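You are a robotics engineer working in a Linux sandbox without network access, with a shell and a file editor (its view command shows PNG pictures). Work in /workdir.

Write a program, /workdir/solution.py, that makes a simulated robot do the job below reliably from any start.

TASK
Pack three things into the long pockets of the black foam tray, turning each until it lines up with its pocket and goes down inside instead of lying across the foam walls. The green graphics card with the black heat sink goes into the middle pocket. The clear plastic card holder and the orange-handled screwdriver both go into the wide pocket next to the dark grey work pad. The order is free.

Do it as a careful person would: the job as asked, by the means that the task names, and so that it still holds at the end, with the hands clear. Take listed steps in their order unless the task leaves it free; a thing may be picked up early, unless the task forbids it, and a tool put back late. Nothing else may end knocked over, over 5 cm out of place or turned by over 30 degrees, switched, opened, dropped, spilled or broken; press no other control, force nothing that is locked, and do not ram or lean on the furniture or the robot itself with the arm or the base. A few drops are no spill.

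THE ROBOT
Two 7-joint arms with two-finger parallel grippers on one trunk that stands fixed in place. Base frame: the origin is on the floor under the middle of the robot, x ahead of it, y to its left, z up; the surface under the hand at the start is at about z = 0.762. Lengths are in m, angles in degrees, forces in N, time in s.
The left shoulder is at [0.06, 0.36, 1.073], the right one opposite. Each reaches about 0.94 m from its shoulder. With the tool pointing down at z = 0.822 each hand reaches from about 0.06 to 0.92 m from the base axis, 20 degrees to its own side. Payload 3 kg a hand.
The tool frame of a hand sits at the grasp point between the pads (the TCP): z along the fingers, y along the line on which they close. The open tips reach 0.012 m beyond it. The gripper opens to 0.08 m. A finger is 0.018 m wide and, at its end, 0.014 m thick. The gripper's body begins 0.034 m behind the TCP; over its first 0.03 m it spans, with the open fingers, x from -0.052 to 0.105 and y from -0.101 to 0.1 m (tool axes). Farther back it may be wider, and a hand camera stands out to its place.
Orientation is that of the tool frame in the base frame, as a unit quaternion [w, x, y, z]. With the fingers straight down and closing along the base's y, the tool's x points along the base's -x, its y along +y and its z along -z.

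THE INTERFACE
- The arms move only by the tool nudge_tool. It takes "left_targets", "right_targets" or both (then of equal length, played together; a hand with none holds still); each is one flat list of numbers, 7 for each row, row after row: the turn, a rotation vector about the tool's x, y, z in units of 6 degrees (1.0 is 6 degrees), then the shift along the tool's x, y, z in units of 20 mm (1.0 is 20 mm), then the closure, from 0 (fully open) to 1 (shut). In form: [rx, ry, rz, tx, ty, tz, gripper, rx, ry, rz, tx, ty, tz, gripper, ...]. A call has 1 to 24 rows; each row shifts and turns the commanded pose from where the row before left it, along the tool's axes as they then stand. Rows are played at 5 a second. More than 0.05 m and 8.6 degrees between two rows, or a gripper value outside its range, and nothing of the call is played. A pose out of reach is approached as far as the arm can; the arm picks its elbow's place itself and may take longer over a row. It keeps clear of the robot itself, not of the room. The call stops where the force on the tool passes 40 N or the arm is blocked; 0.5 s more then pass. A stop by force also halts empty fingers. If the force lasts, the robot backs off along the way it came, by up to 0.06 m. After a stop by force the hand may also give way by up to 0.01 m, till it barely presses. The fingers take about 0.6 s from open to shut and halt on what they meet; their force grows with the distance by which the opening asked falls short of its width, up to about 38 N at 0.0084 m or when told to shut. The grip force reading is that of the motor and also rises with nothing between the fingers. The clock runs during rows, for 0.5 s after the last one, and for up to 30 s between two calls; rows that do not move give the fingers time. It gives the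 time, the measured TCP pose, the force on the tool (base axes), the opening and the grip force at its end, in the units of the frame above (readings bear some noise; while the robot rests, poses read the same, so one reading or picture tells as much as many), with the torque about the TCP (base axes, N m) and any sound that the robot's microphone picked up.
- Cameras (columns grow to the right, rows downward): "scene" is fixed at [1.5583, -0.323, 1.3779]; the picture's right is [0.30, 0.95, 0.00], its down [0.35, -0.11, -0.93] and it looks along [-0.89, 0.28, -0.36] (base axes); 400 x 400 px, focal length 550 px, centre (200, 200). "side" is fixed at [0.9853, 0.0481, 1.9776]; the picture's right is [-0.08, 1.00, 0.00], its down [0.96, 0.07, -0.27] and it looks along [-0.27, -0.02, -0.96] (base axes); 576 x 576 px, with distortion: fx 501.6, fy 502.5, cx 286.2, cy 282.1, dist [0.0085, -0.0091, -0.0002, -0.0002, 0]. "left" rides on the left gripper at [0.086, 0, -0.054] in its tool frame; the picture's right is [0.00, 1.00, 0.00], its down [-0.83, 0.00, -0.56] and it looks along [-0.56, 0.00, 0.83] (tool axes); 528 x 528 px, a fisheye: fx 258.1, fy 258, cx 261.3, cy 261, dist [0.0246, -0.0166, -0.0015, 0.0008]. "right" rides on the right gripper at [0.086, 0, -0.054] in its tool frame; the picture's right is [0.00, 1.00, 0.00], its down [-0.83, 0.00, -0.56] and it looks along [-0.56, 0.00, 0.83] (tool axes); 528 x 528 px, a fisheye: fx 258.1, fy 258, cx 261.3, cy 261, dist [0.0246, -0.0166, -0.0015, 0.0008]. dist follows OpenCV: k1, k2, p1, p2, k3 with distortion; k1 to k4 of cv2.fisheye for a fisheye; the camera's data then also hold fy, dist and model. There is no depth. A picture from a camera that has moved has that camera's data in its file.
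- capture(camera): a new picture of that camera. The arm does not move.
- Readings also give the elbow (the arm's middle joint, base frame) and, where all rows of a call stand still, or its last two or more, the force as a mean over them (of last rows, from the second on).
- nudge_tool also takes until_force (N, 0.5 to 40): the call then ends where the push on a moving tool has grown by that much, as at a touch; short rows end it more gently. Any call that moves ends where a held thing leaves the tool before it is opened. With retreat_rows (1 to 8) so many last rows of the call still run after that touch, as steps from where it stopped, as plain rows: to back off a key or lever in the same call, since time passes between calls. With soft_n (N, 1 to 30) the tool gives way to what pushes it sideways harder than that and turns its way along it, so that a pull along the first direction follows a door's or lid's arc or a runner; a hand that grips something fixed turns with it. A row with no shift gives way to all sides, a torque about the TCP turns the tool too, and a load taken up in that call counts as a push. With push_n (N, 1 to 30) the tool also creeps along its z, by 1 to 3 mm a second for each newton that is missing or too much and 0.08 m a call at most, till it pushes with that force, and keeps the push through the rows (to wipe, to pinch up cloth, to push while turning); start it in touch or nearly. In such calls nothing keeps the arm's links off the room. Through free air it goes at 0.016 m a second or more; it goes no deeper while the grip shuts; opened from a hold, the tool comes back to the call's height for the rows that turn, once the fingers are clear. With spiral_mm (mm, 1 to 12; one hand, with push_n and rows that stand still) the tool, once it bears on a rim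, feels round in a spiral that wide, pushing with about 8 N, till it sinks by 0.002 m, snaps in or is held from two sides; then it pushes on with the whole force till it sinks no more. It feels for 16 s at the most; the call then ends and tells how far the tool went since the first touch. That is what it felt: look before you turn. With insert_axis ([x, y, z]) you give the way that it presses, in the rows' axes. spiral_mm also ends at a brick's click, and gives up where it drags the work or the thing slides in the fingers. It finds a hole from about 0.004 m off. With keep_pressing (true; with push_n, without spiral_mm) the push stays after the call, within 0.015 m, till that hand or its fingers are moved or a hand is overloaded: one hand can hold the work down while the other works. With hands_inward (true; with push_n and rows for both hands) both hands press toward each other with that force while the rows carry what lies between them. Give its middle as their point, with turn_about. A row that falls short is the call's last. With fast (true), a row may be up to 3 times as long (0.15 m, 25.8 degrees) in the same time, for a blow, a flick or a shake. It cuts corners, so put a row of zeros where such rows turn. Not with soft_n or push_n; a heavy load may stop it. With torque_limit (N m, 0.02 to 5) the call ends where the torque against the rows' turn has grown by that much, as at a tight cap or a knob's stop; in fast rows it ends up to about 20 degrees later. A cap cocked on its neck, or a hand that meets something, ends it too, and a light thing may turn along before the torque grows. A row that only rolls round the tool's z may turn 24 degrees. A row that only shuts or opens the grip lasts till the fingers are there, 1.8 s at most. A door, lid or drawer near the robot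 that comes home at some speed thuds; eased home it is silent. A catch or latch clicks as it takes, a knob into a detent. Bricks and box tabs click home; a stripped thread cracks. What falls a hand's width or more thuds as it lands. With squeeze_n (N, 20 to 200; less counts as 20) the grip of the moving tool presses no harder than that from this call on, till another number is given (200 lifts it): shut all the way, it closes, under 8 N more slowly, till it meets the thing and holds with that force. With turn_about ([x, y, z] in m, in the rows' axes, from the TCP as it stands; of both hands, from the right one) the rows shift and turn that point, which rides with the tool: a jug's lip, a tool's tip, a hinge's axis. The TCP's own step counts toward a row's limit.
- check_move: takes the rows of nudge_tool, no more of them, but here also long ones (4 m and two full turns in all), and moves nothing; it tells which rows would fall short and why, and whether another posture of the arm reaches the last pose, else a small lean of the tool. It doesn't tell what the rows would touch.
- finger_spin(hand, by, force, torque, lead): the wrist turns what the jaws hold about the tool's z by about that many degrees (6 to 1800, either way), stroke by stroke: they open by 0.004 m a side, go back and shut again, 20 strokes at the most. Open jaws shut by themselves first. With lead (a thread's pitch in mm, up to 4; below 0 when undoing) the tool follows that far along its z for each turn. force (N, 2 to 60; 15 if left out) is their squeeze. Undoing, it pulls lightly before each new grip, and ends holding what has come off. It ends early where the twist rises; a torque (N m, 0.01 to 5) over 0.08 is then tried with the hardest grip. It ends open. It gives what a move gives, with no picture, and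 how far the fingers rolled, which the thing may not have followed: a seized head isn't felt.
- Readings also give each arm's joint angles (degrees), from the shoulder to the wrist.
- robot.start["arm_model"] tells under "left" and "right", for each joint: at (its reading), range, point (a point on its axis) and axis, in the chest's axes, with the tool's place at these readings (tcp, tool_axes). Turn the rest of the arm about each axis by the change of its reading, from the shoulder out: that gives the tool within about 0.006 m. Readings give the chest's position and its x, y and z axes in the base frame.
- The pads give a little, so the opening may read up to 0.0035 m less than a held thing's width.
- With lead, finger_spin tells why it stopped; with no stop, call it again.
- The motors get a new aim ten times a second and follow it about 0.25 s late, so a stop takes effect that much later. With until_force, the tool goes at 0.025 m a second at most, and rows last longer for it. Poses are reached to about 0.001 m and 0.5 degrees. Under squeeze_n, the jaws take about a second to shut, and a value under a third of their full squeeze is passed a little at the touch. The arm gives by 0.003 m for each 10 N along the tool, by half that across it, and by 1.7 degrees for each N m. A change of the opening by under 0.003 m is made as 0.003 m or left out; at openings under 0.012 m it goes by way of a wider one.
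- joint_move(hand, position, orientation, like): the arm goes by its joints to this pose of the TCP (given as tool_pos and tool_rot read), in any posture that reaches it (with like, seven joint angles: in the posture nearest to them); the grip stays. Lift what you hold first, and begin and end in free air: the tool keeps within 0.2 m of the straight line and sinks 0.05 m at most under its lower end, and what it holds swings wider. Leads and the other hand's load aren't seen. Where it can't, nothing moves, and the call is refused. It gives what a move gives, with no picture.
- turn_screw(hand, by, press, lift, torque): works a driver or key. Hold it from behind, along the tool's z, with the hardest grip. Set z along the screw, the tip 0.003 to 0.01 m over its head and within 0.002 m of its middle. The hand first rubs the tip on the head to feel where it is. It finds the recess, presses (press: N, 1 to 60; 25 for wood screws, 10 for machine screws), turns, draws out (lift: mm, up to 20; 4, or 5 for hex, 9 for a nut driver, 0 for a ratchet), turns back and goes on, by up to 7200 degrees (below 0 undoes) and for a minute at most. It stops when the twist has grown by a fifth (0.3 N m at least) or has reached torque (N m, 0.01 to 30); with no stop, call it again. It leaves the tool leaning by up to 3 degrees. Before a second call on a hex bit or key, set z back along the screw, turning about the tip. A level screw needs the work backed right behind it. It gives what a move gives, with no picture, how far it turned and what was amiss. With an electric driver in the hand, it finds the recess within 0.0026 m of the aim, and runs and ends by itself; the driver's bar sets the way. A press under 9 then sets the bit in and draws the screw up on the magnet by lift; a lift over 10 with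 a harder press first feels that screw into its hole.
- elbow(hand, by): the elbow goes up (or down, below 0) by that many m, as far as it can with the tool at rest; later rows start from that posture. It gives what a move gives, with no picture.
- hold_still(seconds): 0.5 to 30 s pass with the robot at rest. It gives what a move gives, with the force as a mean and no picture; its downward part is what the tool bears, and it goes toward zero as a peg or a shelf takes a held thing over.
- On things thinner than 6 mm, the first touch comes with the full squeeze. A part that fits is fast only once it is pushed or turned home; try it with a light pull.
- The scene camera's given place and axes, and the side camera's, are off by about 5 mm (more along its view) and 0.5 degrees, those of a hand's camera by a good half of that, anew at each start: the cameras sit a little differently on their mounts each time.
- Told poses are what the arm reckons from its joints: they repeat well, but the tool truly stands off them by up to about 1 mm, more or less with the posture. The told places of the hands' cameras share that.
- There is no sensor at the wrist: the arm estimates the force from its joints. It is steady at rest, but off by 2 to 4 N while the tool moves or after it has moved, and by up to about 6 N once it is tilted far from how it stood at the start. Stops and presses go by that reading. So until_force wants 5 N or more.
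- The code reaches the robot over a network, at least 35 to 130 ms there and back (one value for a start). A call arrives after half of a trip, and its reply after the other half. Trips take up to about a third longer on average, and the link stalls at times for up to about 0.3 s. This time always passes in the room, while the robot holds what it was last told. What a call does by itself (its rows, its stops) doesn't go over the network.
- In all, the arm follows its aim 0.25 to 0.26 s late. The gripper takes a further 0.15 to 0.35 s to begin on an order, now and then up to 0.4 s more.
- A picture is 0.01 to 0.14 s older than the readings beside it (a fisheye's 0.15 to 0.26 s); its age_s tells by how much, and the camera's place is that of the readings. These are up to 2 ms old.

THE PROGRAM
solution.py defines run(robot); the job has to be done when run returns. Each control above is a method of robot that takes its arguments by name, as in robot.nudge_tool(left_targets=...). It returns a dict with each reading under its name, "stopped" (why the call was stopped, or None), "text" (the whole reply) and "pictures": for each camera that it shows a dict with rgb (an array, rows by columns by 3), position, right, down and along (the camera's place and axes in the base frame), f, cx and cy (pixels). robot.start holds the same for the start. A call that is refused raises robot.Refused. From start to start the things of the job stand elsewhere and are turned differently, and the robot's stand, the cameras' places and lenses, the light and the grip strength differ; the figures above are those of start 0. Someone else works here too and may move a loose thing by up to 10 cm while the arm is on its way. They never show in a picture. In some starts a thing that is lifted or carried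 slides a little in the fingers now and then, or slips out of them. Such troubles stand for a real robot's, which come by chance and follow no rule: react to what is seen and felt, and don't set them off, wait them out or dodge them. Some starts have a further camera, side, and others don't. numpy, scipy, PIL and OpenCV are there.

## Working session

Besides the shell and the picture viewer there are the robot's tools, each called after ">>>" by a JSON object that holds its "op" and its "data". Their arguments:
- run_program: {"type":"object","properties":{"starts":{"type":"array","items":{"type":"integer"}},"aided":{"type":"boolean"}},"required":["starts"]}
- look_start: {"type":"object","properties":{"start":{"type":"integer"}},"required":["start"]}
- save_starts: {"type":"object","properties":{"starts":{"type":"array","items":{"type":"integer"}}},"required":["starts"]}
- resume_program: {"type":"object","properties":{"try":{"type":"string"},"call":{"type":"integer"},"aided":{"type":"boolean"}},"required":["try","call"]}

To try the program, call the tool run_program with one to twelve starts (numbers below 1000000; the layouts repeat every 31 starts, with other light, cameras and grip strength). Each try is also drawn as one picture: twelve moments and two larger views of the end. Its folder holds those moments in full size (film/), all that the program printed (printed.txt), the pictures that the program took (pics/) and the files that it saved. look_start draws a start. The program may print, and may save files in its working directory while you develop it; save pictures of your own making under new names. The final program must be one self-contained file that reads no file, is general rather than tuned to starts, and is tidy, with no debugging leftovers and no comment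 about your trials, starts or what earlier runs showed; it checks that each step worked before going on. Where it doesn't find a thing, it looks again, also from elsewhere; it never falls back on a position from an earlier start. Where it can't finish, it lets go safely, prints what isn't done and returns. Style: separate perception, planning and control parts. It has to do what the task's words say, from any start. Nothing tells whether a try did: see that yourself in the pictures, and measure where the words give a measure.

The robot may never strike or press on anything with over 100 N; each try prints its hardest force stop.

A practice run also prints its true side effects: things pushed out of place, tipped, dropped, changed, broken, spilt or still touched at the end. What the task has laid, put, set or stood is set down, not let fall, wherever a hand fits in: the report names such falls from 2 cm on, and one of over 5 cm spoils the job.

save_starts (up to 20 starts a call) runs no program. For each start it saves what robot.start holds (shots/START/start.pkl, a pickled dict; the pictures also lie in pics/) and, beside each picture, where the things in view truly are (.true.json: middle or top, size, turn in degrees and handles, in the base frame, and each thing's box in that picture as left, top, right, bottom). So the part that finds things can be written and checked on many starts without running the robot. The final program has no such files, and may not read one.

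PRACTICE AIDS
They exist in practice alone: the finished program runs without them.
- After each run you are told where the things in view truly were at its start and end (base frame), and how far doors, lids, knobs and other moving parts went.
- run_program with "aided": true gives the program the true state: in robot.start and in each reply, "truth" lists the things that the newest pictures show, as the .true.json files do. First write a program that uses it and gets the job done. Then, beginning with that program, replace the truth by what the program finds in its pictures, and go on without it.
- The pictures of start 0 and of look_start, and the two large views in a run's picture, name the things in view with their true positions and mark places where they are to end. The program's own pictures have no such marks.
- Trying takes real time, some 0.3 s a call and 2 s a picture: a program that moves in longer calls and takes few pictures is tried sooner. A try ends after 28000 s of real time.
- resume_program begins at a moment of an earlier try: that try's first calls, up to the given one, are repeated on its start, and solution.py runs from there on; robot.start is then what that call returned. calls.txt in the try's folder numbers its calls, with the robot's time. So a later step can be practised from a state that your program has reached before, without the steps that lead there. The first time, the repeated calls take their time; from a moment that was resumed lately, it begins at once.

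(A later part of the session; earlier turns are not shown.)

```bash
cd /workdir; cat src/a_head.py src/b_shapes.py
```

```text
"""Pack the graphics card, the card holder and the screwdriver into the foam tray.

Parts: shapes (what the things measure), perception (outline matching in the hand cameras),
planning (reach, clearance, grasps, placements) and control (moves, checks, retries).

Poses are 4 x 4 matrices, in m. Once the tray is found, all is reckoned in the tray frame: its
origin lies on the floor under the middle of the wide pocket's bench-side end, x runs along the
pockets, y points toward the work pad and z up.
"""
import copy
import itertools
from dataclasses import dataclass, replace

import cv2
import numpy as np
from scipy.spatial import cKDTree
from scipy.spatial.transform import Rotation

RANDOM = np.random.default_rng(0)


# ======================================================================================
# Poses
# ======================================================================================

def shift(x=0.0, y=0.0, z=0.0):
    pose = np.eye(4)
    pose[:3, 3] = x, y, z
    return pose


def turn(axes, degrees):
    rotations = Rotation.from_euler(axes, degrees, degrees=True).as_matrix()
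    return compose(rotations, np.zeros(rotations.shape[:-1]))


def compose(rotations, positions):
    poses = np.zeros(np.shape(positions)[:-1] + (4, 4))
    poses[..., :3, :3], poses[..., :3, 3], poses[..., 3, 3] = rotations, positions, 1.0
    return poses


def apply(poses, points):
    """The points (k, 3) as each of the poses (..., 4, 4) carries them: (..., k, 3)."""
    return points @ np.swapaxes(poses[..., :3, :3], -1, -2) + poses[..., None, :3, 3]


def rotation_between(a, b):
    """Rotation vector, in the outer frame, that turns the poses a into the poses b."""
    return Rotation.from_matrix(b[..., :3, :3] @ np.swapaxes(a[..., :3, :3], -1, -2)).as_rotvec()


def degrees_between(a, b):
    return np.degrees(np.linalg.norm(rotation_between(a, b), axis=-1))


def distance_between(a, b):
    return np.linalg.norm(a[..., :3, 3] - b[..., :3, 3], axis=-1)


def heading(pose):
    """Direction of the pose's x axis seen from above, in degrees."""
    return np.degrees(np.arctan2(pose[..., 1, 0], pose[..., 0, 0]))


def tilt(poses):
    """By how many degrees tools point away from straight down."""
    return np.degrees(np.arccos(np.clip(-poses[..., 2, 2], -1, 1)))


def blend(a, b, shares):
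    """Poses on the straight way from a to b."""
    shares = np.reshape(shares, (-1, 1))
    return compose(Rotation.from_rotvec(shares * rotation_between(a, b)).as_matrix() @ a[..., :3, :3],
                   a[..., :3, 3] + shares * (b - a)[..., :3, 3])


def raised(poses, by):
    poses = np.array(poses)
    poses[..., 2, 3] += by
    return poses


def wrapped(angle):
    return (angle + np.pi) % (2 * np.pi) - np.pi


inverse = np.linalg.inv
ABOUT = turn("z", 180)
DOWN = turn("y", 180)  # fingers straight down, camera on the -x side


# ======================================================================================
# Shapes
# ======================================================================================

BENCH_TOP, POCKET_FLOOR, FOAM_TOP, PAD_TOP = 0.762, 0.777, 0.8556, 0.8575
POCKET_LENGTH = 0.537
WIDE_POCKET, MIDDLE_POCKET = (-0.0485, 0.0485), (-0.196, -0.090)
BENCH = (-0.342, -0.063), (-0.129, 0.95)
WORK_AREA = (-0.4, 0.6), (-0.35, 0.9)

# The work station as blocks (x span, y span, top, turn); later ones replace earlier ones.
STATION = [((-0.063, 0.7), (-0.9, 1.2), 0.765, 0),  # conveyor
           (*BENCH, BENCH_TOP, 0),
           ((-0.045, 0.58), (-0.32, 0.65), POCKET_FLOOR, 0),  # pallet
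           ((-0.03, 0.565), (-0.307, 0.106), FOAM_TOP, 0),
           ((0.0, POCKET_LENGTH), WIDE_POCKET, POCKET_FLOOR, 0),
           ((0.0, POCKET_LENGTH), MIDDLE_POCKET, POCKET_FLOOR, 0),
           ((-0.033, 0.58), (0.106, 0.635), PAD_TOP, 0),
           ((0.0, 0.6), (0.635, 1.2), 0.9, 0),  # parts bins
           ((0.085, 0.5), (0.167, 0.55), 1.04, 3),  # computer case
           ((0.015, 0.375), (-0.30, -0.26), 1.095, 0)]  # its side panel

OPEN = 0.08
CAMERA_PLACE, CAMERA_AXIS = np.array([0.086, 0.0, -0.054]), np.array([-0.562, 0.0, 0.827])
# Blocks of the gripper in the tool frame: its body, a bracket and the camera.
HAND_BLOCKS = [((-0.016, 0.016), (-0.098, 0.098), (-0.040, -0.034)),
               ((-0.020, 0.020), (-0.102, 0.102), (-0.115, -0.040)),
               ((-0.052, -0.020), (-0.018, 0.018), (-0.082, -0.045)),
               ((0.070, 0.105), (-0.016, 0.016), (-0.085, -0.050))]
# Sections of a finger: z, and how far its inner and outer sides lie outside the opening.
FINGER = np.array([(0.011, 0.0, 0.0145), (-0.005, 0.0, 0.015), (-0.022, 0.016, 0.026), (-0.035, 0.008, 0.026)])


def steps(span, spacing):
    return np.linspace(*span, 1 + int(np.ceil(abs(span[1] - span[0]) / spacing)))


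def block(xs, ys, zs, spacing, faces=False):
    """Points on the edges of a block, or all over its faces."""
    points = np.array(list(itertools.product(*(steps(span, spacing) for span in (xs, ys, zs)))))
    at_ends = np.isclose(points[:, :, None], np.array([xs, ys, zs])).any(2).sum(1)
    return points[at_ends >= (1 if faces else 2)]


def finger_sections(width):
    """Corners of the fingers' sections: (finger, section, corner, 3)."""
    return np.array([[[(x, side * (width / 2 + y), z) for x in (-0.009, 0.009) for y in ys]
                      for z, *ys in FINGER] for side in (-1, 1)])


HAND_BODY = np.vstack([block(*spans, 0.01) for spans in HAND_BLOCKS[:1] + HAND_BLOCKS[2:]]
                      + [block(*HAND_BLOCKS[1], 0.015)])


def hand_points(width):
    sections = finger_sections(width)
    between = (sections[:, 1:] + sections[:, :-1]) / 2
    return np.vstack([HAND_BODY, sections.reshape(-1, 3), between.reshape(-1, 3)])


# Cues are made of the logarithms of red, green and blue, so that steps in them do not depend on
# the camera's brightness or colour cast. A step of 1 is a clear edge.
CUES = {"pale": lambda r, g, b: np.minimum(r, b + 0.1) / 0.12,
        "dark": lambda r, g, b: -g / 0.3,
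        "green": lambda r, g, b: (g - 0.8 * r - 0.2 * b) / 0.15,
        "foam": lambda r, g, b: (r - 0.5 * g) / 0.15,
        "gold": lambda r, g, b: (r - b) / 0.5,
        "blue": lambda r, g, b: (b - 0.4 * r - 0.6 * g) / 0.3,
        "orange": lambda r, g, b: np.clip(np.minimum(r - g - 0.15, g - b) / 0.15, 0, 3),
        "any": lambda r, g, b: (r + 3 * g + b) / 1.0}


class Outline:
    """Points on the edges that a thing shows, each with its outward direction and its cue."""

    def __init__(self, spacing, round_about_x=False, share_needed=0.85):
        self.spacing, self.round_about_x, self.share_needed = spacing, round_about_x, share_needed
        self.points, self.normals = np.zeros((0, 3)), np.zeros((0, 3))
        self.depths, self.cues = np.zeros(0), np.zeros(0, int)

    def line(self, cue, a, b, normal, depth=1.0):
        """An edge from a to b; the cue is higher for as far as `depth` inside it."""
        count = max(1, round(np.linalg.norm(np.subtract(b, a)) / self.spacing))
        along = (np.arange(count)[:, None] + 0.5) / count
        self.points = np.vstack([self.points, a + along * np.subtract(b, a)])
        self.normals = np.vstack([self.normals, [np.divide(normal, np.linalg.norm(normal))] * count])
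        self.depths = np.append(self.depths, [depth] * count)
        self.cues = np.append(self.cues, [list(CUES).index(cue)] * count)
        return self

    def box(self, cue, xs, ys, z, depth=None, hole=False):
        """The four edges of a level rectangle."""
        sign = -1 if hole else 1
        depth = min(np.ptp(xs), np.ptp(ys)) / 2 if depth is None else depth
        for end, side in enumerate((-sign, sign)):
            self.line(cue, (xs[end], ys[0], z), (xs[end], ys[1], z), (side, 0, 0), depth)
            self.line(cue, (xs[0], ys[end], z), (xs[1], ys[end], z), (0, side, 0), depth)
        return self


def fingers_outline():
    """The open fingers, as their own camera sees them."""
    outline = Outline(0.002, share_needed=0).line("any", (0.0164, -0.025, -0.0341), (0.0164, 0.025, -0.0341), (0, 0, 1))
    for s in (-1, 1):
        for cue, a, b, normal, depth in (
                ("dark", (0.009, 0.05, 0.0105), (0.009, 0.05, -0.0045), (0, 1, 0), 0.004),
                ("dark", (0.007, 0.05, -0.0052), (-0.008, 0.0495, -0.0052), (0, 1, -1), 0.004),
                ("any", (0.009, 0.0553, 0.0105), (0.009, 0.0553, -0.0045), (0, 1, 0), 0.002),
                ("any", (0.009, 0.041, 0.0105), (0.009, 0.055, 0.0105), (0, 0, 1), 1),
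                ("any", (0.0105, 0.056, -0.0065), (0.0105, 0.0664, -0.022), (0, 0.83, 0.56), 1),
                ("any", (0.0105, 0.0664, -0.023), (0.0105, 0.0664, -0.032), (0, 1, 0), 1),
                ("any", (-0.0105, 0.0495, -0.006), (-0.0105, 0.057, -0.019), (0, -0.83, -0.56), 1)):
            a, b, normal = np.multiply([a, b, normal], (1, s, 1))
            outline.line(cue, a + (-0.0016, 0, 0.0009), b + (-0.0016, 0, 0.0009), normal, depth)
    return outline


def tray_outline():
    outline = Outline(0.015, share_needed=0)
    for ys in (WIDE_POCKET, MIDDLE_POCKET):
        outline.box("foam", (0, POCKET_LENGTH), ys, FOAM_TOP, depth=0.02, hole=True)
        outline.line("foam", (0, ys[0], FOAM_TOP), (0, ys[1], FOAM_TOP), (1, 0, 0), 0.015)
    outline.line("foam", (-0.03, -0.26, FOAM_TOP), (-0.03, 0.05, FOAM_TOP), (-1, 0, 0), 0.015)
    outline.line("foam", (0, -0.245, FOAM_TOP), (0.15, -0.245, FOAM_TOP), (0, -1, 0), 0.02)
    outline.line("green", (-0.03, 0.12, PAD_TOP), (-0.03, 0.4, PAD_TOP), (1, 0, 0), 0.003)
    return outline.line("green", (0, 0.11, PAD_TOP), (0.4, 0.11, PAD_TOP), (0, 1, 0), 0.008)


@dataclass(eq=False)
class Grasp:
    pose: np.ndarray  # of the tool, in the thing's frame
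    squared: np.ndarray  # the same once the closing fingers have turned the thing square to them
    width: float
    opening: float
    cost: float


def grasp_at(place, lean, width, opening, cost, roll=0, skew=0):
    """A grasp from above that closes along the place's y axis and leans about that axis."""
    tool = turn("y", lean) @ DOWN
    return Grasp(place @ turn("z", skew) @ turn("x", roll) @ tool, place @ tool, width, opening, cost)


@dataclass(eq=False)
class Thing:
    """A thing of the job. Its x axis runs along its length."""
    name: str
    pocket: tuple
    outline: Outline
    skin: np.ndarray  # points all over it
    middle: np.ndarray  # of its mass
    rests: list  # its poses on a level surface at z = 0, the usual one first
    grasps: list
    blind_side: float = 0.0  # cost of having the camera toward its +x end or, below 0, its -x end
    swing: float = 0.0  # by how many degrees it may be let turn between the pads

    def __post_init__(self):
        self.points, self.corners = self.thinned(0.011), self.thinned(0.035)
        self.rests = [shift(z=-apply(rest, self.skin)[:, 2].min()) @ rest for rest in self.rests]
        self.grasps = [grasp for grasp in self.grasps if self.clears_hand(grasp)]
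        self.grasps = [replace(grasp, pose=grasp.pose @ about, squared=grasp.squared @ about,
                               cost=grasp.cost + max(0, self.blind_side * np.sign((grasp.squared @ about)[0, 0])))
                       for grasp in self.grasps for about in (np.eye(4), ABOUT)]

    def thinned(self, spacing):
        """Its outermost points, and others at about the given spacing."""
        outermost = (self.skin @ np.array(list(itertools.product((-1, -0.1, 0.1, 1), repeat=3))).T).argmax(0)
        others = np.unique(np.round(self.skin / spacing), axis=0, return_index=True)[1]
        return self.skin[np.union1d(outermost, others)]

    def clears_hand(self, grasp):
        points = apply(inverse(grasp.pose), self.skin)
        return not any(((points > low - 0.002) & (points < high + 0.002)).all(1).any()
                       for low, high in np.transpose(HAND_BLOCKS, (0, 2, 1)))


def graphics_card():
    sink = (-0.014, 0.060), (-0.026, 0.020)
    outline = Outline(0.005).box("dark", *sink, 0.013)
    outline.box("gold", (-0.030, 0.050), (-0.042, -0.034), 0.002)
    outline.box("blue", (-0.076, -0.062), (-0.0205, 0.0075), 0.013)
    outline.line("any", (-0.075, 0.027, 0.002), (0.078, 0.027, 0.002), (0, 1, 0), 0.003)
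    outline.line("any", (0.078, -0.034, 0.002), (0.078, 0.027, 0.002), (1, 0, 0), 0.003)
    outline.line("any", (-0.075, -0.034, 0.002), (-0.032, -0.034, 0.002), (0, -1, 0))
    outline.line("pale", (-0.0775, -0.0425, 0.015), (-0.0775, 0.0425, 0.015), (-1, 0, 0), 0)
    skin = np.vstack([block(*spans, 0.003, faces=True) for spans in (
        ((-0.078, 0.078), (-0.034, 0.027), (0, 0.003)), ((-0.03, 0.05), (-0.042, -0.034), (0, 0.003)),
        (*sink, (0.003, 0.014)), ((-0.079, -0.077), (-0.0425, 0.0425), (0, 0.015)))])
    grasps = [grasp_at(shift(x, -0.003, 0.0172 + abs(lean) * 1e-4), lean, 0.046, 0.062,
                       abs(x - 0.025) / 0.05 + (lean / 20) ** 2 + abs(roll) / 5, roll)
              for x in (0.005, 0.025, 0.045) for lean in range(-32, 33, 8) for roll in (-6, 0, 6)]
    return Thing("graphics card", MIDDLE_POCKET, outline, skin, np.array([0.005, -0.003, 0.006]),
                 [np.eye(4)], grasps, blind_side=1.0)


def card_holder():
    """A plate with a rim, and a V-shaped spring strip that stands out over one side."""
    plate, strip = ((-0.0685, 0.0685), (-0.012, 0.0355)), (-0.0392, -0.019)
    tip, ends = (-0.038, 0.044), ((0.033, 0.031), (0.033, 0.005))
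    outline = Outline(0.005).box("pale", *plate, 0.0095, depth=0.0007)
    outline.line("pale", (0.031, -0.012, 0.0095), (0.031, 0.0355, 0.0095), (1, 0, 0), 0)
    outline.line("pale", (strip[0], *tip), (strip[1], *tip), (0, -1, 0))
    for xs in ((-0.0535, -0.04), (0.04, 0.0535)):
        outline.box("pale", xs, (-0.002, 0.0255), 0.002, hole=True)
    for (x, side), end in itertools.product(zip(strip, (-1, 1)), ends):
        outline.line("pale", (x, *tip), (x, *end), (side, 0, 0), 0.01)
    skin = np.vstack([block(*plate, (0, 0.01), 0.003, faces=True)]
                     + [np.linspace((x, *tip), (x, *end), 25) for x in steps(strip, 0.003) for end in ends])
    leans = list(itertools.product(range(-40, 41, 8), (-6, 0, 6)))
    grasps = [grasp_at(shift(-0.029, -0.008, 0.035) @ turn("z", 90), lean, 0.02, 0.045,
                       (lean / 25) ** 2 + abs(roll) / 5, roll) for lean, roll in leans]
    grasps += [grasp_at(shift(0.012, 0.012, 0.015), lean, 0.0475, 0.068,
                        0.4 + (lean / 25) ** 2 + abs(roll) / 5, roll) for lean, roll in leans]
    return Thing("card holder", WIDE_POCKET, outline, skin, np.array([0.0, 0.01, 0.008]), [np.eye(4)], grasps)


def screwdriver():
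    """Its origin is the middle of the handle, its x axis points to the tip."""
    profile = ((-0.055, 0.0115), (-0.053, 0.0135), (-0.043, 0.0158), (-0.015, 0.016), (0.005, 0.015),
               (0.023, 0.0128), (0.043, 0.0135), (0.053, 0.0135), (0.054, 0.003), (0.187, 0.003))
    outline = Outline(0.004, round_about_x=True)
    for s in (-1, 1):
        for (x0, r0), (x1, r1) in zip(profile[1:5], profile[2:6]):
            outline.line("orange", (x0, s * r0, 0), (x1, s * r1, 0), (0, s, 0), 0.006)
        outline.line("orange", (0.043, s * 0.0135, 0), (0.052, s * 0.0135, 0), (0, s, 0), 0.01)
        outline.line("orange", (-0.055, s * 0.011, -0.006), (-0.055, 0, -0.0125), (-1, 0, -0.5), 0.01)
        outline.line("orange", (0.053, s * 0.011, 0.007), (0.053, 0, 0.013), (1, 0, 0.5), 0.004)
        outline.line("orange", (0.042, s * 0.01, -0.007), (0.042, 0, -0.0125), (-1, 0, 0), 0.004)
    for x, s in zip((0.06, 0.085, 0.11, 0.135, 0.16), itertools.cycle((-1, 1))):
        outline.line("any", (x, s * 0.003, 0), (x + 0.016, s * 0.003, 0), (0, s, 0), 0.003)
    xs = steps((-0.055, 0.187), 0.003)
    skin = np.array([(x, r * np.cos(a), r * np.sin(a)) for x, r in zip(xs, np.interp(xs, *zip(*profile)))
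                     for a in np.radians(np.arange(0, 360, 30 if r > 0.005 else 90))])
    grasps = [grasp_at(shift(x, 0, 0.003), -lean, 0.031, opening,
                       cost + (0.06 - opening) * 50 + (lean / 45) ** 2 + (skew / 9) ** 2 + (roll / 12) ** 2, roll, skew)
              for x, cost in ((-0.042, 3.0), (-0.037, 1.2), (-0.032, 0.5), (-0.012, 0.0))
              for lean in (0, 15, 30, 38, 45, 52) for skew in (-8, 0, 4, 8, 12)
              for roll in (-20, -8, 0, 4, 8, 20) for opening in (0.043, 0.06)]
    return Thing("screwdriver", WIDE_POCKET, outline, skin, np.array([0.015, 0.0, 0.0]), [turn("y", 2.5)],
                 grasps, blind_side=-8.0, swing=40.0)


MARGINS = np.array([-0.003, 0.001, 0.002, 0.003, 0.005, 0.008, 0.016])
SHRUNK, TIGHT, WIDENED, ROOMY = 0, 1, 4, 5  # indices of margins


class Terrain:
    """A height map of the station and of things on it, widened sideways by each of the margins."""
    CELL, CORNER, SIZE = 0.001, np.array([-0.42, -0.42]), (1050, 1400)

    def __init__(self, things=()):
        heights, piled = np.zeros((2, *self.SIZE), np.float32)
        for xs, ys, top, yaw in STATION:
            corners = apply(turn("z", yaw), np.array([(x, y, 0) for x in xs for y in ys]))[[0, 1, 3, 2]]
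            cells = (corners[:, :2] - self.CORNER) / self.CELL - 0.5
            cv2.fillConvexPoly(heights, (16 * cells[:, ::-1]).round().astype(np.int32), top, shift=4)
        for thing, pose in things:
            points = apply(pose, thing.skin)
            np.maximum.at(piled.ravel(), self.cells(points), points[:, 2])
        heights = np.maximum(heights, cv2.dilate(piled, np.ones((4, 4), np.uint8)))
        self.layers = np.stack([(cv2.dilate if margin > 0 else cv2.erode)(
            heights, np.ones((2 * round(abs(margin) / self.CELL) + 1,) * 2, np.uint8)).ravel() for margin in MARGINS])

    def cells(self, points):
        rows, columns = (np.clip(((points[..., i] - self.CORNER[i]) / self.CELL).astype(np.int32),
                                 0, self.SIZE[i] - 1) for i in range(2))
        return rows * self.SIZE[1] + columns

    def above(self, points, margin):
        """How high each point lies over the terrain."""
        return points[..., 2] - self.layers[margin][self.cells(points)]

    def gaps(self, points):
        """How far sets of points (..., k, 3) can sink, for each margin from TIGHT on."""
        cells, heights = self.cells(points), np.float32(points[..., 2])
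        return np.stack([(heights - layer[cells]).min(-1) for layer in self.layers[TIGHT:]], -1)

    def hides(self, eyes, points, margin=SHRUNK):
        """Whether the terrain hides each of the points (k, 3) from each of the eyes (n, 3)."""
        shares = np.linspace(0.02, 0.9, 45)[:, None, None, None]
        return (self.above(points + shares * (eyes[:, None] - points), margin) < 0).any(0)
```

```bash
cd /workdir; cat src/c_perc.py
```

```text
# ======================================================================================
# Perception
# ======================================================================================

class View:
    """One picture of a fisheye hand camera, with the camera's and the tool's poses."""

    def __init__(self, picture, camera, tool, width):
        self.picture, self.camera, self.tool, self.width = picture, camera, tool, width
        logs = np.log(picture["rgb"].astype(np.float32) + 8.0).transpose(2, 0, 1)
        self.cues, self.blurred = [cue(*logs) for cue in CUES.values()], {}
        rows, columns = logs.shape[1:]
        self.clear = np.zeros((rows, columns), np.uint8)
        cv2.circle(self.clear, (round(picture["cx"]), round(picture["cy"])), int(0.535 * columns), 1, -1)
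        self.clear[[0, -1]] = 0

    def mask(self, points):
        """Leave out what a solid with these corners (tool frame) hides."""
        pixels = self.pixels(apply(inverse(self.camera) @ self.tool, points))
        hull = cv2.convexHull(pixels.round().astype(np.int32))
        cv2.fillConvexPoly(self.clear, hull, 0)
        cv2.polylines(self.clear, [hull], True, 0, 9)
        self.blurred.clear()

    def mask_hand(self):
        """Leave out what the gripper hides."""
        rim = np.array([(0.019, y, -0.035) for y in np.linspace(-0.12, 0.12, 25)])
        rows, columns = self.clear.shape
        body = np.vstack([self.pixels(apply(inverse(self.camera) @ self.tool, rim)),
                          [(2 * columns, rows), (-columns, rows)]])
        cv2.fillPoly(self.clear, [body.round().astype(np.int32)], 0)
        self.clear = cv2.erode(self.clear, np.ones((9, 9), np.uint8))
        for sections in finger_sections(self.width):
            for part in np.hstack([sections[1:], sections[:-1]]):
                self.mask(part)
        return self

    def pixels(self, points):
        """Pixels of points given in the camera's frame."""
        x, y, z = (points[..., i].astype(np.float32) for i in range(3))
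        radius = np.sqrt(x * x + y * y) + np.float32(1e-9)
        angle = np.arctan2(radius, z)
        k1, k2, k3, k4 = (float(k) for k in self.picture["dist"])
        a2 = np.minimum(angle * angle, 2.0)
        gain = angle * (1 + a2 * (k1 + a2 * (k2 + a2 * (k3 + a2 * k4)))) / radius
        return np.stack([float(self.picture["f"]) * gain * x + float(self.picture["cx"]),
                         float(self.picture["fy"]) * gain * y + float(self.picture["cy"])], -1)

    def sample(self, points, cues, blur):
        """Values of the cues at points (n, k, 3) of the camera's frame; NaN where hidden."""
        blur = 2.0 ** (np.round(2 * np.log2(np.clip(blur, 0.7, 8.0))) / 2)
        if blur not in self.blurred:
            self.blurred[blur] = np.vstack([np.where(self.clear, cv2.GaussianBlur(cue, (0, 0), blur), np.nan)
                                            for cue in self.cues])
        pixels, rows = self.pixels(points), len(self.clear)
        pixels[..., 1] = np.clip(pixels[..., 1], 0, rows - 1) + rows * cues
        return cv2.remap(self.blurred[blur], pixels, None, cv2.INTER_LINEAR, borderValue=np.nan)

    def commands(self, points, terrain):
        """Which of the points are in plain view: in the picture, unhidden, near and seen from above."""
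        eye = self.camera[:3, 3]
        ranges = np.linalg.norm(eye - points, axis=1)
        plain = (ranges < 0.75) & (eye[2] - points[:, 2] > 0.45 * ranges)
        if plain.any():
            plain[plain] = (np.isfinite(self.sample(apply(inverse(self.camera), points[plain])[:, None], 0, 1.0)[:, 0])
                            & ~terrain.hides(eye[None], points[plain])[0])
        return plain

    def responses(self, outline, poses, scale, every=1):
        """How well each edge point shows (-1 to 1, NaN if hidden) for each pose, at a scale in m."""
        seen = inverse(self.camera) @ poses
        if outline.round_about_x:
            axis, ray = seen[:, :3, 0], seen[:, :3, 3]
            side = np.cross(axis, ray) * np.where((axis * ray).sum(1, keepdims=True) < 0, -1, 1)
            side /= np.linalg.norm(side, axis=1, keepdims=True) + 1e-9
            seen[:, :3, 1], seen[:, :3, 2] = side, np.cross(axis, side)
        points, normals, cues = outline.points[::every], outline.normals[::every], outline.cues[::every]
        inside = points - np.minimum(scale, outline.depths[::every])[:, None] * normals
        middle = seen[:, :3, :3] @ points.mean(0) + seen[:, :3, 3]
        blur = 0.5 * scale * self.picture["f"] / np.linalg.norm(middle, axis=1).mean()
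        seen = seen.astype(np.float32)
        step = (self.sample(apply(seen, np.float32(inside)), cues, blur)
                - self.sample(apply(seen, np.float32(points + scale * normals)), cues, blur))
        step = step / np.sqrt(1 + step * step)
        return np.where(cues == list(CUES).index("any"), 1.4 * np.abs(step) - 0.4, step)


def match(outline, views, poses, scale, every=1):
    """Score of each pose: the mean response of the edge points, with hidden ones counting little."""
    scores = []
    for part in np.array_split(poses, 1 + len(poses) // 4000):
        responses = np.hstack([view.responses(outline, part, scale, every) for view in views])
        shown = np.isfinite(responses).sum(1)
        total = responses.shape[1]
        scores.append(np.nansum(responses, 1) / np.maximum(0.75 * shown + 0.25 * total, outline.share_needed * total / len(views)))
    return np.concatenate(scores)


def refine(outline, views, pose, spread, scales, settle=None, count=120):
    """Improve a pose by the cross-entropy method; gives the pose and its score.

    spread: how far it may be off along x, y, z (m) and about them (degrees); zeros stay fixed.
    settle: gives for trial poses those that are possible instead, and how unlikely they are."""
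    spread = np.r_[spread[:3], np.radians(spread[3:])]
    mean, cover = np.zeros(6), np.eye(6)

    def tried(trials):
        moves = trials * spread
        poses = compose(Rotation.from_rotvec(moves[:, 3:]).as_matrix() @ pose[:3, :3], pose[:3, 3] + moves[:, :3])
        poses, doubts = settle(poses, moves[:, 2]) if settle else (poses, 0.0)
        return poses, doubts + 0.001 * (trials ** 2).sum(1)

    for scale in np.repeat(scales, 4):
        trials = mean + RANDOM.standard_normal((count, 6)) @ np.linalg.cholesky(cover).T
        poses, doubts = tried(trials)
        best = trials[np.argsort(doubts - match(outline, views, poses, scale))[:count // 8]]
        cover = 0.3 * cover + 0.7 * (best - mean).T @ (best - mean) / len(best) + 1e-5 * np.eye(6)
        mean = best.mean(0)
    poses, _ = tried(np.array([mean, best[0]]))
    scores = match(outline, views, poses, scales[-1])
    return poses[scores.argmax()], scores.max()


def sweep(outline, views, poses, scale, keep):
    """The best few of many poses, no two of them alike."""
    for every in (5, 1):
        scores = match(outline, views, poses, scale, every)
        poses = poses[np.argsort(-scores)[:max(300, len(poses) // 20)]]
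    found = []
    while len(poses) and len(found) < keep:
        found.append(poses[0])
        poses = poses[(distance_between(poses[0], poses) > 2 * scale) | (degrees_between(poses[0], poses) > 25)]
    return found


def grid(xs, ys, spacing, z=0.0):
    return np.array(list(itertools.product(steps(xs, spacing), steps(ys, spacing), [z])))


def pose_grid(places, attitudes, yaws):
    """Each of the attitudes, turned by each of the yaws, at each of the places (n, 3)."""
    turned = np.float32([turn("z", yaw) @ attitude for attitude in attitudes for yaw in yaws])
    poses = np.repeat(turned[None], len(places), 0)
    poses[..., :3, 3] += places[:, None]
    return poses.reshape(-1, 4, 4)


def scales_for(views, point, coarsest):
    """Scales from the coarsest down to the finest that the views resolve at that point."""
    finest = 1.8 * min(np.linalg.norm(view.camera[:3, 3] - point) / view.picture["f"] for view in views)
    return np.geomspace(max(coarsest, finest), max(finest, 0.001), 4)


def find_mount(picture, told_mount):
    """Where a hand's camera sits on the tool, from how it sees its open fingers."""
    view = View(picture, told_mount, np.eye(4), OPEN)
    fingers, score = refine(fingers_outline(), [view], np.eye(4), (0.003, 0.003, 0.003, 0, 0, 0),
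                            (0.003, 0.002, 0.001, 0.0006))
    return inverse(fingers) @ told_mount if score > 0.3 else told_mount


def find_tray(views):
    """The tray's pose anywhere in front of the robot, or None."""
    poses = pose_grid(grid((0.35, 1.0), (-0.5, 0.4), 0.015), [np.eye(4)], np.arange(-90, 91, 3))
    fits = [refine(TRAY, views, pose, (0.008, 0.008, 0, 0, 0, 1.5), (0.008, 0.004, 0.002))
            for pose in sweep(TRAY, views, poses, 0.011, 8)]
    pose, score = max(fits, key=lambda fit: fit[1])
    return pose if score > TRAY_SEEN else None


def tray_offset(view, along, across):
    """Where a close view shows the tray, if it is off by about so much along and across; or None."""
    pose, score = refine(TRAY, [view], np.eye(4), (along, across, 0, 0, 0, 100 * along),
                         np.geomspace(1.5 * across, 0.0012, 3))
    return pose if score > TRAY_SEEN else None


def find_clutter(view):
    """Points of the pockets' floors on which something lies: those that show dark or not green."""
    def cue_at(points, cue):
        return view.sample(apply(inverse(view.camera), points)[None], list(CUES).index(cue), 0.7)[0]

    floor = np.vstack([grid((0.007, POCKET_LENGTH - 0.007), (low + 0.007, high - 0.007), 0.003, POCKET_FLOOR)
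                       for low, high in (WIDE_POCKET, MIDDLE_POCKET)])
    floor = floor[~BARE_STATION.hides(view.camera[None, :3, 3], floor + (0, 0, 0.002), WIDENED)[0]]
    foam = grid((0.0, 0.3), (MIDDLE_POCKET[1] + 0.01, WIDE_POCKET[0] - 0.01), 0.01, FOAM_TOP)
    darkness = cue_at(floor, "dark")
    return floor[(cue_at(floor, "green") < np.nanmedian(cue_at(foam, "green")) + 0.7)
                 | (darkness > np.nanmedian(darkness) + 1.7)]


def without_roll(pose, up):
    """The pose of a round thing, turned about its x axis till its z axis is nearest to `up`."""
    _, y, z = up @ pose[:3, :3]
    return pose @ turn("x", np.degrees(np.arctan2(-y, z)))


def fit_lying(thing, views, terrain, pose, tilt_spread=0.0, reach=0.006):
    """Fit a thing that lies on the terrain near the given pose; gives its pose and score."""
    def settle(poses, offsets):
        poses = raised(poses, abs(offsets) - terrain.above(apply(poses, thing.points), SHRUNK).min(1))
        heights = apply(poses, thing.middle[None])[:, 0, 2]
        return poses, 4 * np.minimum(heights - heights.min(), 0.03)

    spread = (reach, reach, tilt_spread / 4000, tilt_spread, tilt_spread, 5)
    pose, score = refine(thing.outline, views, pose, spread, scales_for(views, pose[:3, 3], 0.7 * reach), settle)
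    return without_roll(pose, np.array([0, 0, 1])) if thing.outline.round_about_x else pose, score


def level(thing, pose):
    """The resting pose that is nearest to the given one."""
    rest = max(thing.rests, key=lambda rest: rest[2, :3] @ pose[2, :3])
    return compose(turn("z", heading(pose @ inverse(rest)))[:3, :3] @ rest[:3, :3], pose[:3, 3])


def best_fit(thing, views, terrain, guesses):
    """The best fit from some guesses; the thing lies level unless a slant fits clearly better."""
    if not guesses:
        return None, 0.0
    fits = sorted((fit_lying(thing, views, terrain, level(thing, guess)) for guess in guesses), key=lambda fit: -fit[1])
    starts = [pose for pose, _ in fits[:2]] + [guess for guess in guesses if degrees_between(guess, level(thing, guess)) > 5]
    slanted = max((fit_lying(thing, views, terrain, pose, 9) for pose in starts), key=lambda fit: fit[1])
    return slanted if slanted[1] > fits[0][1] + 0.06 else fits[0]


def guess_lying(thing, views, terrain, xs, ys):
    """Search a stretch of the terrain for a thing; gives the likeliest poses, roughly."""
    places = grid(np.clip(xs, *WORK_AREA[0]), np.clip(ys, *WORK_AREA[1]), 0.008)
    places[:, 2] = -terrain.above(places, SHRUNK)
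    places = places[(places[:, 2] > BENCH_TOP - 0.01) & (places[:, 2] < PAD_TOP + 0.01)]
    places = places[np.any([view.commands(places + (0, 0, 0.02), terrain) for view in views], 0)]
    if not len(places):
        return []
    poses = pose_grid(places, thing.rests, np.arange(0, 360, 9))
    for part in np.array_split(poses, 1 + len(poses) // 10000):
        part[:, 2, 3] -= terrain.above(apply(part, np.float32(thing.corners)), SHRUNK).min(1)
    return [pose.astype(float) for pose in sweep(thing.outline, views, poses, 0.005, 6)]


def fit_held(thing, view, held, slide=0.003, degrees=5):
    """Fit a thing between the fingers near the pose `held` (tool frame); gives that pose and its score.

    It can slide along the pads and turn between them, but hardly in any other way."""
    in_tool = copy.copy(view)
    in_tool.camera = inverse(view.tool) @ view.camera

    def about_pads(poses, _):
        turns = compose(poses[:, :3, :3] @ held[:3, :3].T, poses[:, :3, 3] - held[:3, 3])
        return turns @ held, 0.0

    skew = degrees / 2 if thing.outline.round_about_x else 0.0
    pose, score = refine(thing.outline, [in_tool], held, (slide, 0.0004, slide, skew, degrees, skew),
                         scales_for([in_tool], held[:3, 3], 1.3 * slide), about_pads)
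    return without_roll(pose, held[:3, 2]) if thing.outline.round_about_x else pose, score


def is_packed(thing, pose):
    """Whether all of the thing lies inside its pocket, under the foam's top."""
    points = apply(pose, thing.points)
    low, high = (0, thing.pocket[0], 0), (POCKET_LENGTH, thing.pocket[1], FOAM_TOP - 0.008)
    return bool(((points > np.subtract(low, 0.008)) & (points < np.add(high, 0.008))).all())


TRAY, BARE_STATION = tray_outline(), Terrain()
TRAY_SEEN, THING_SEEN = 0.35, 0.33  # scores from which a fit is believed
```

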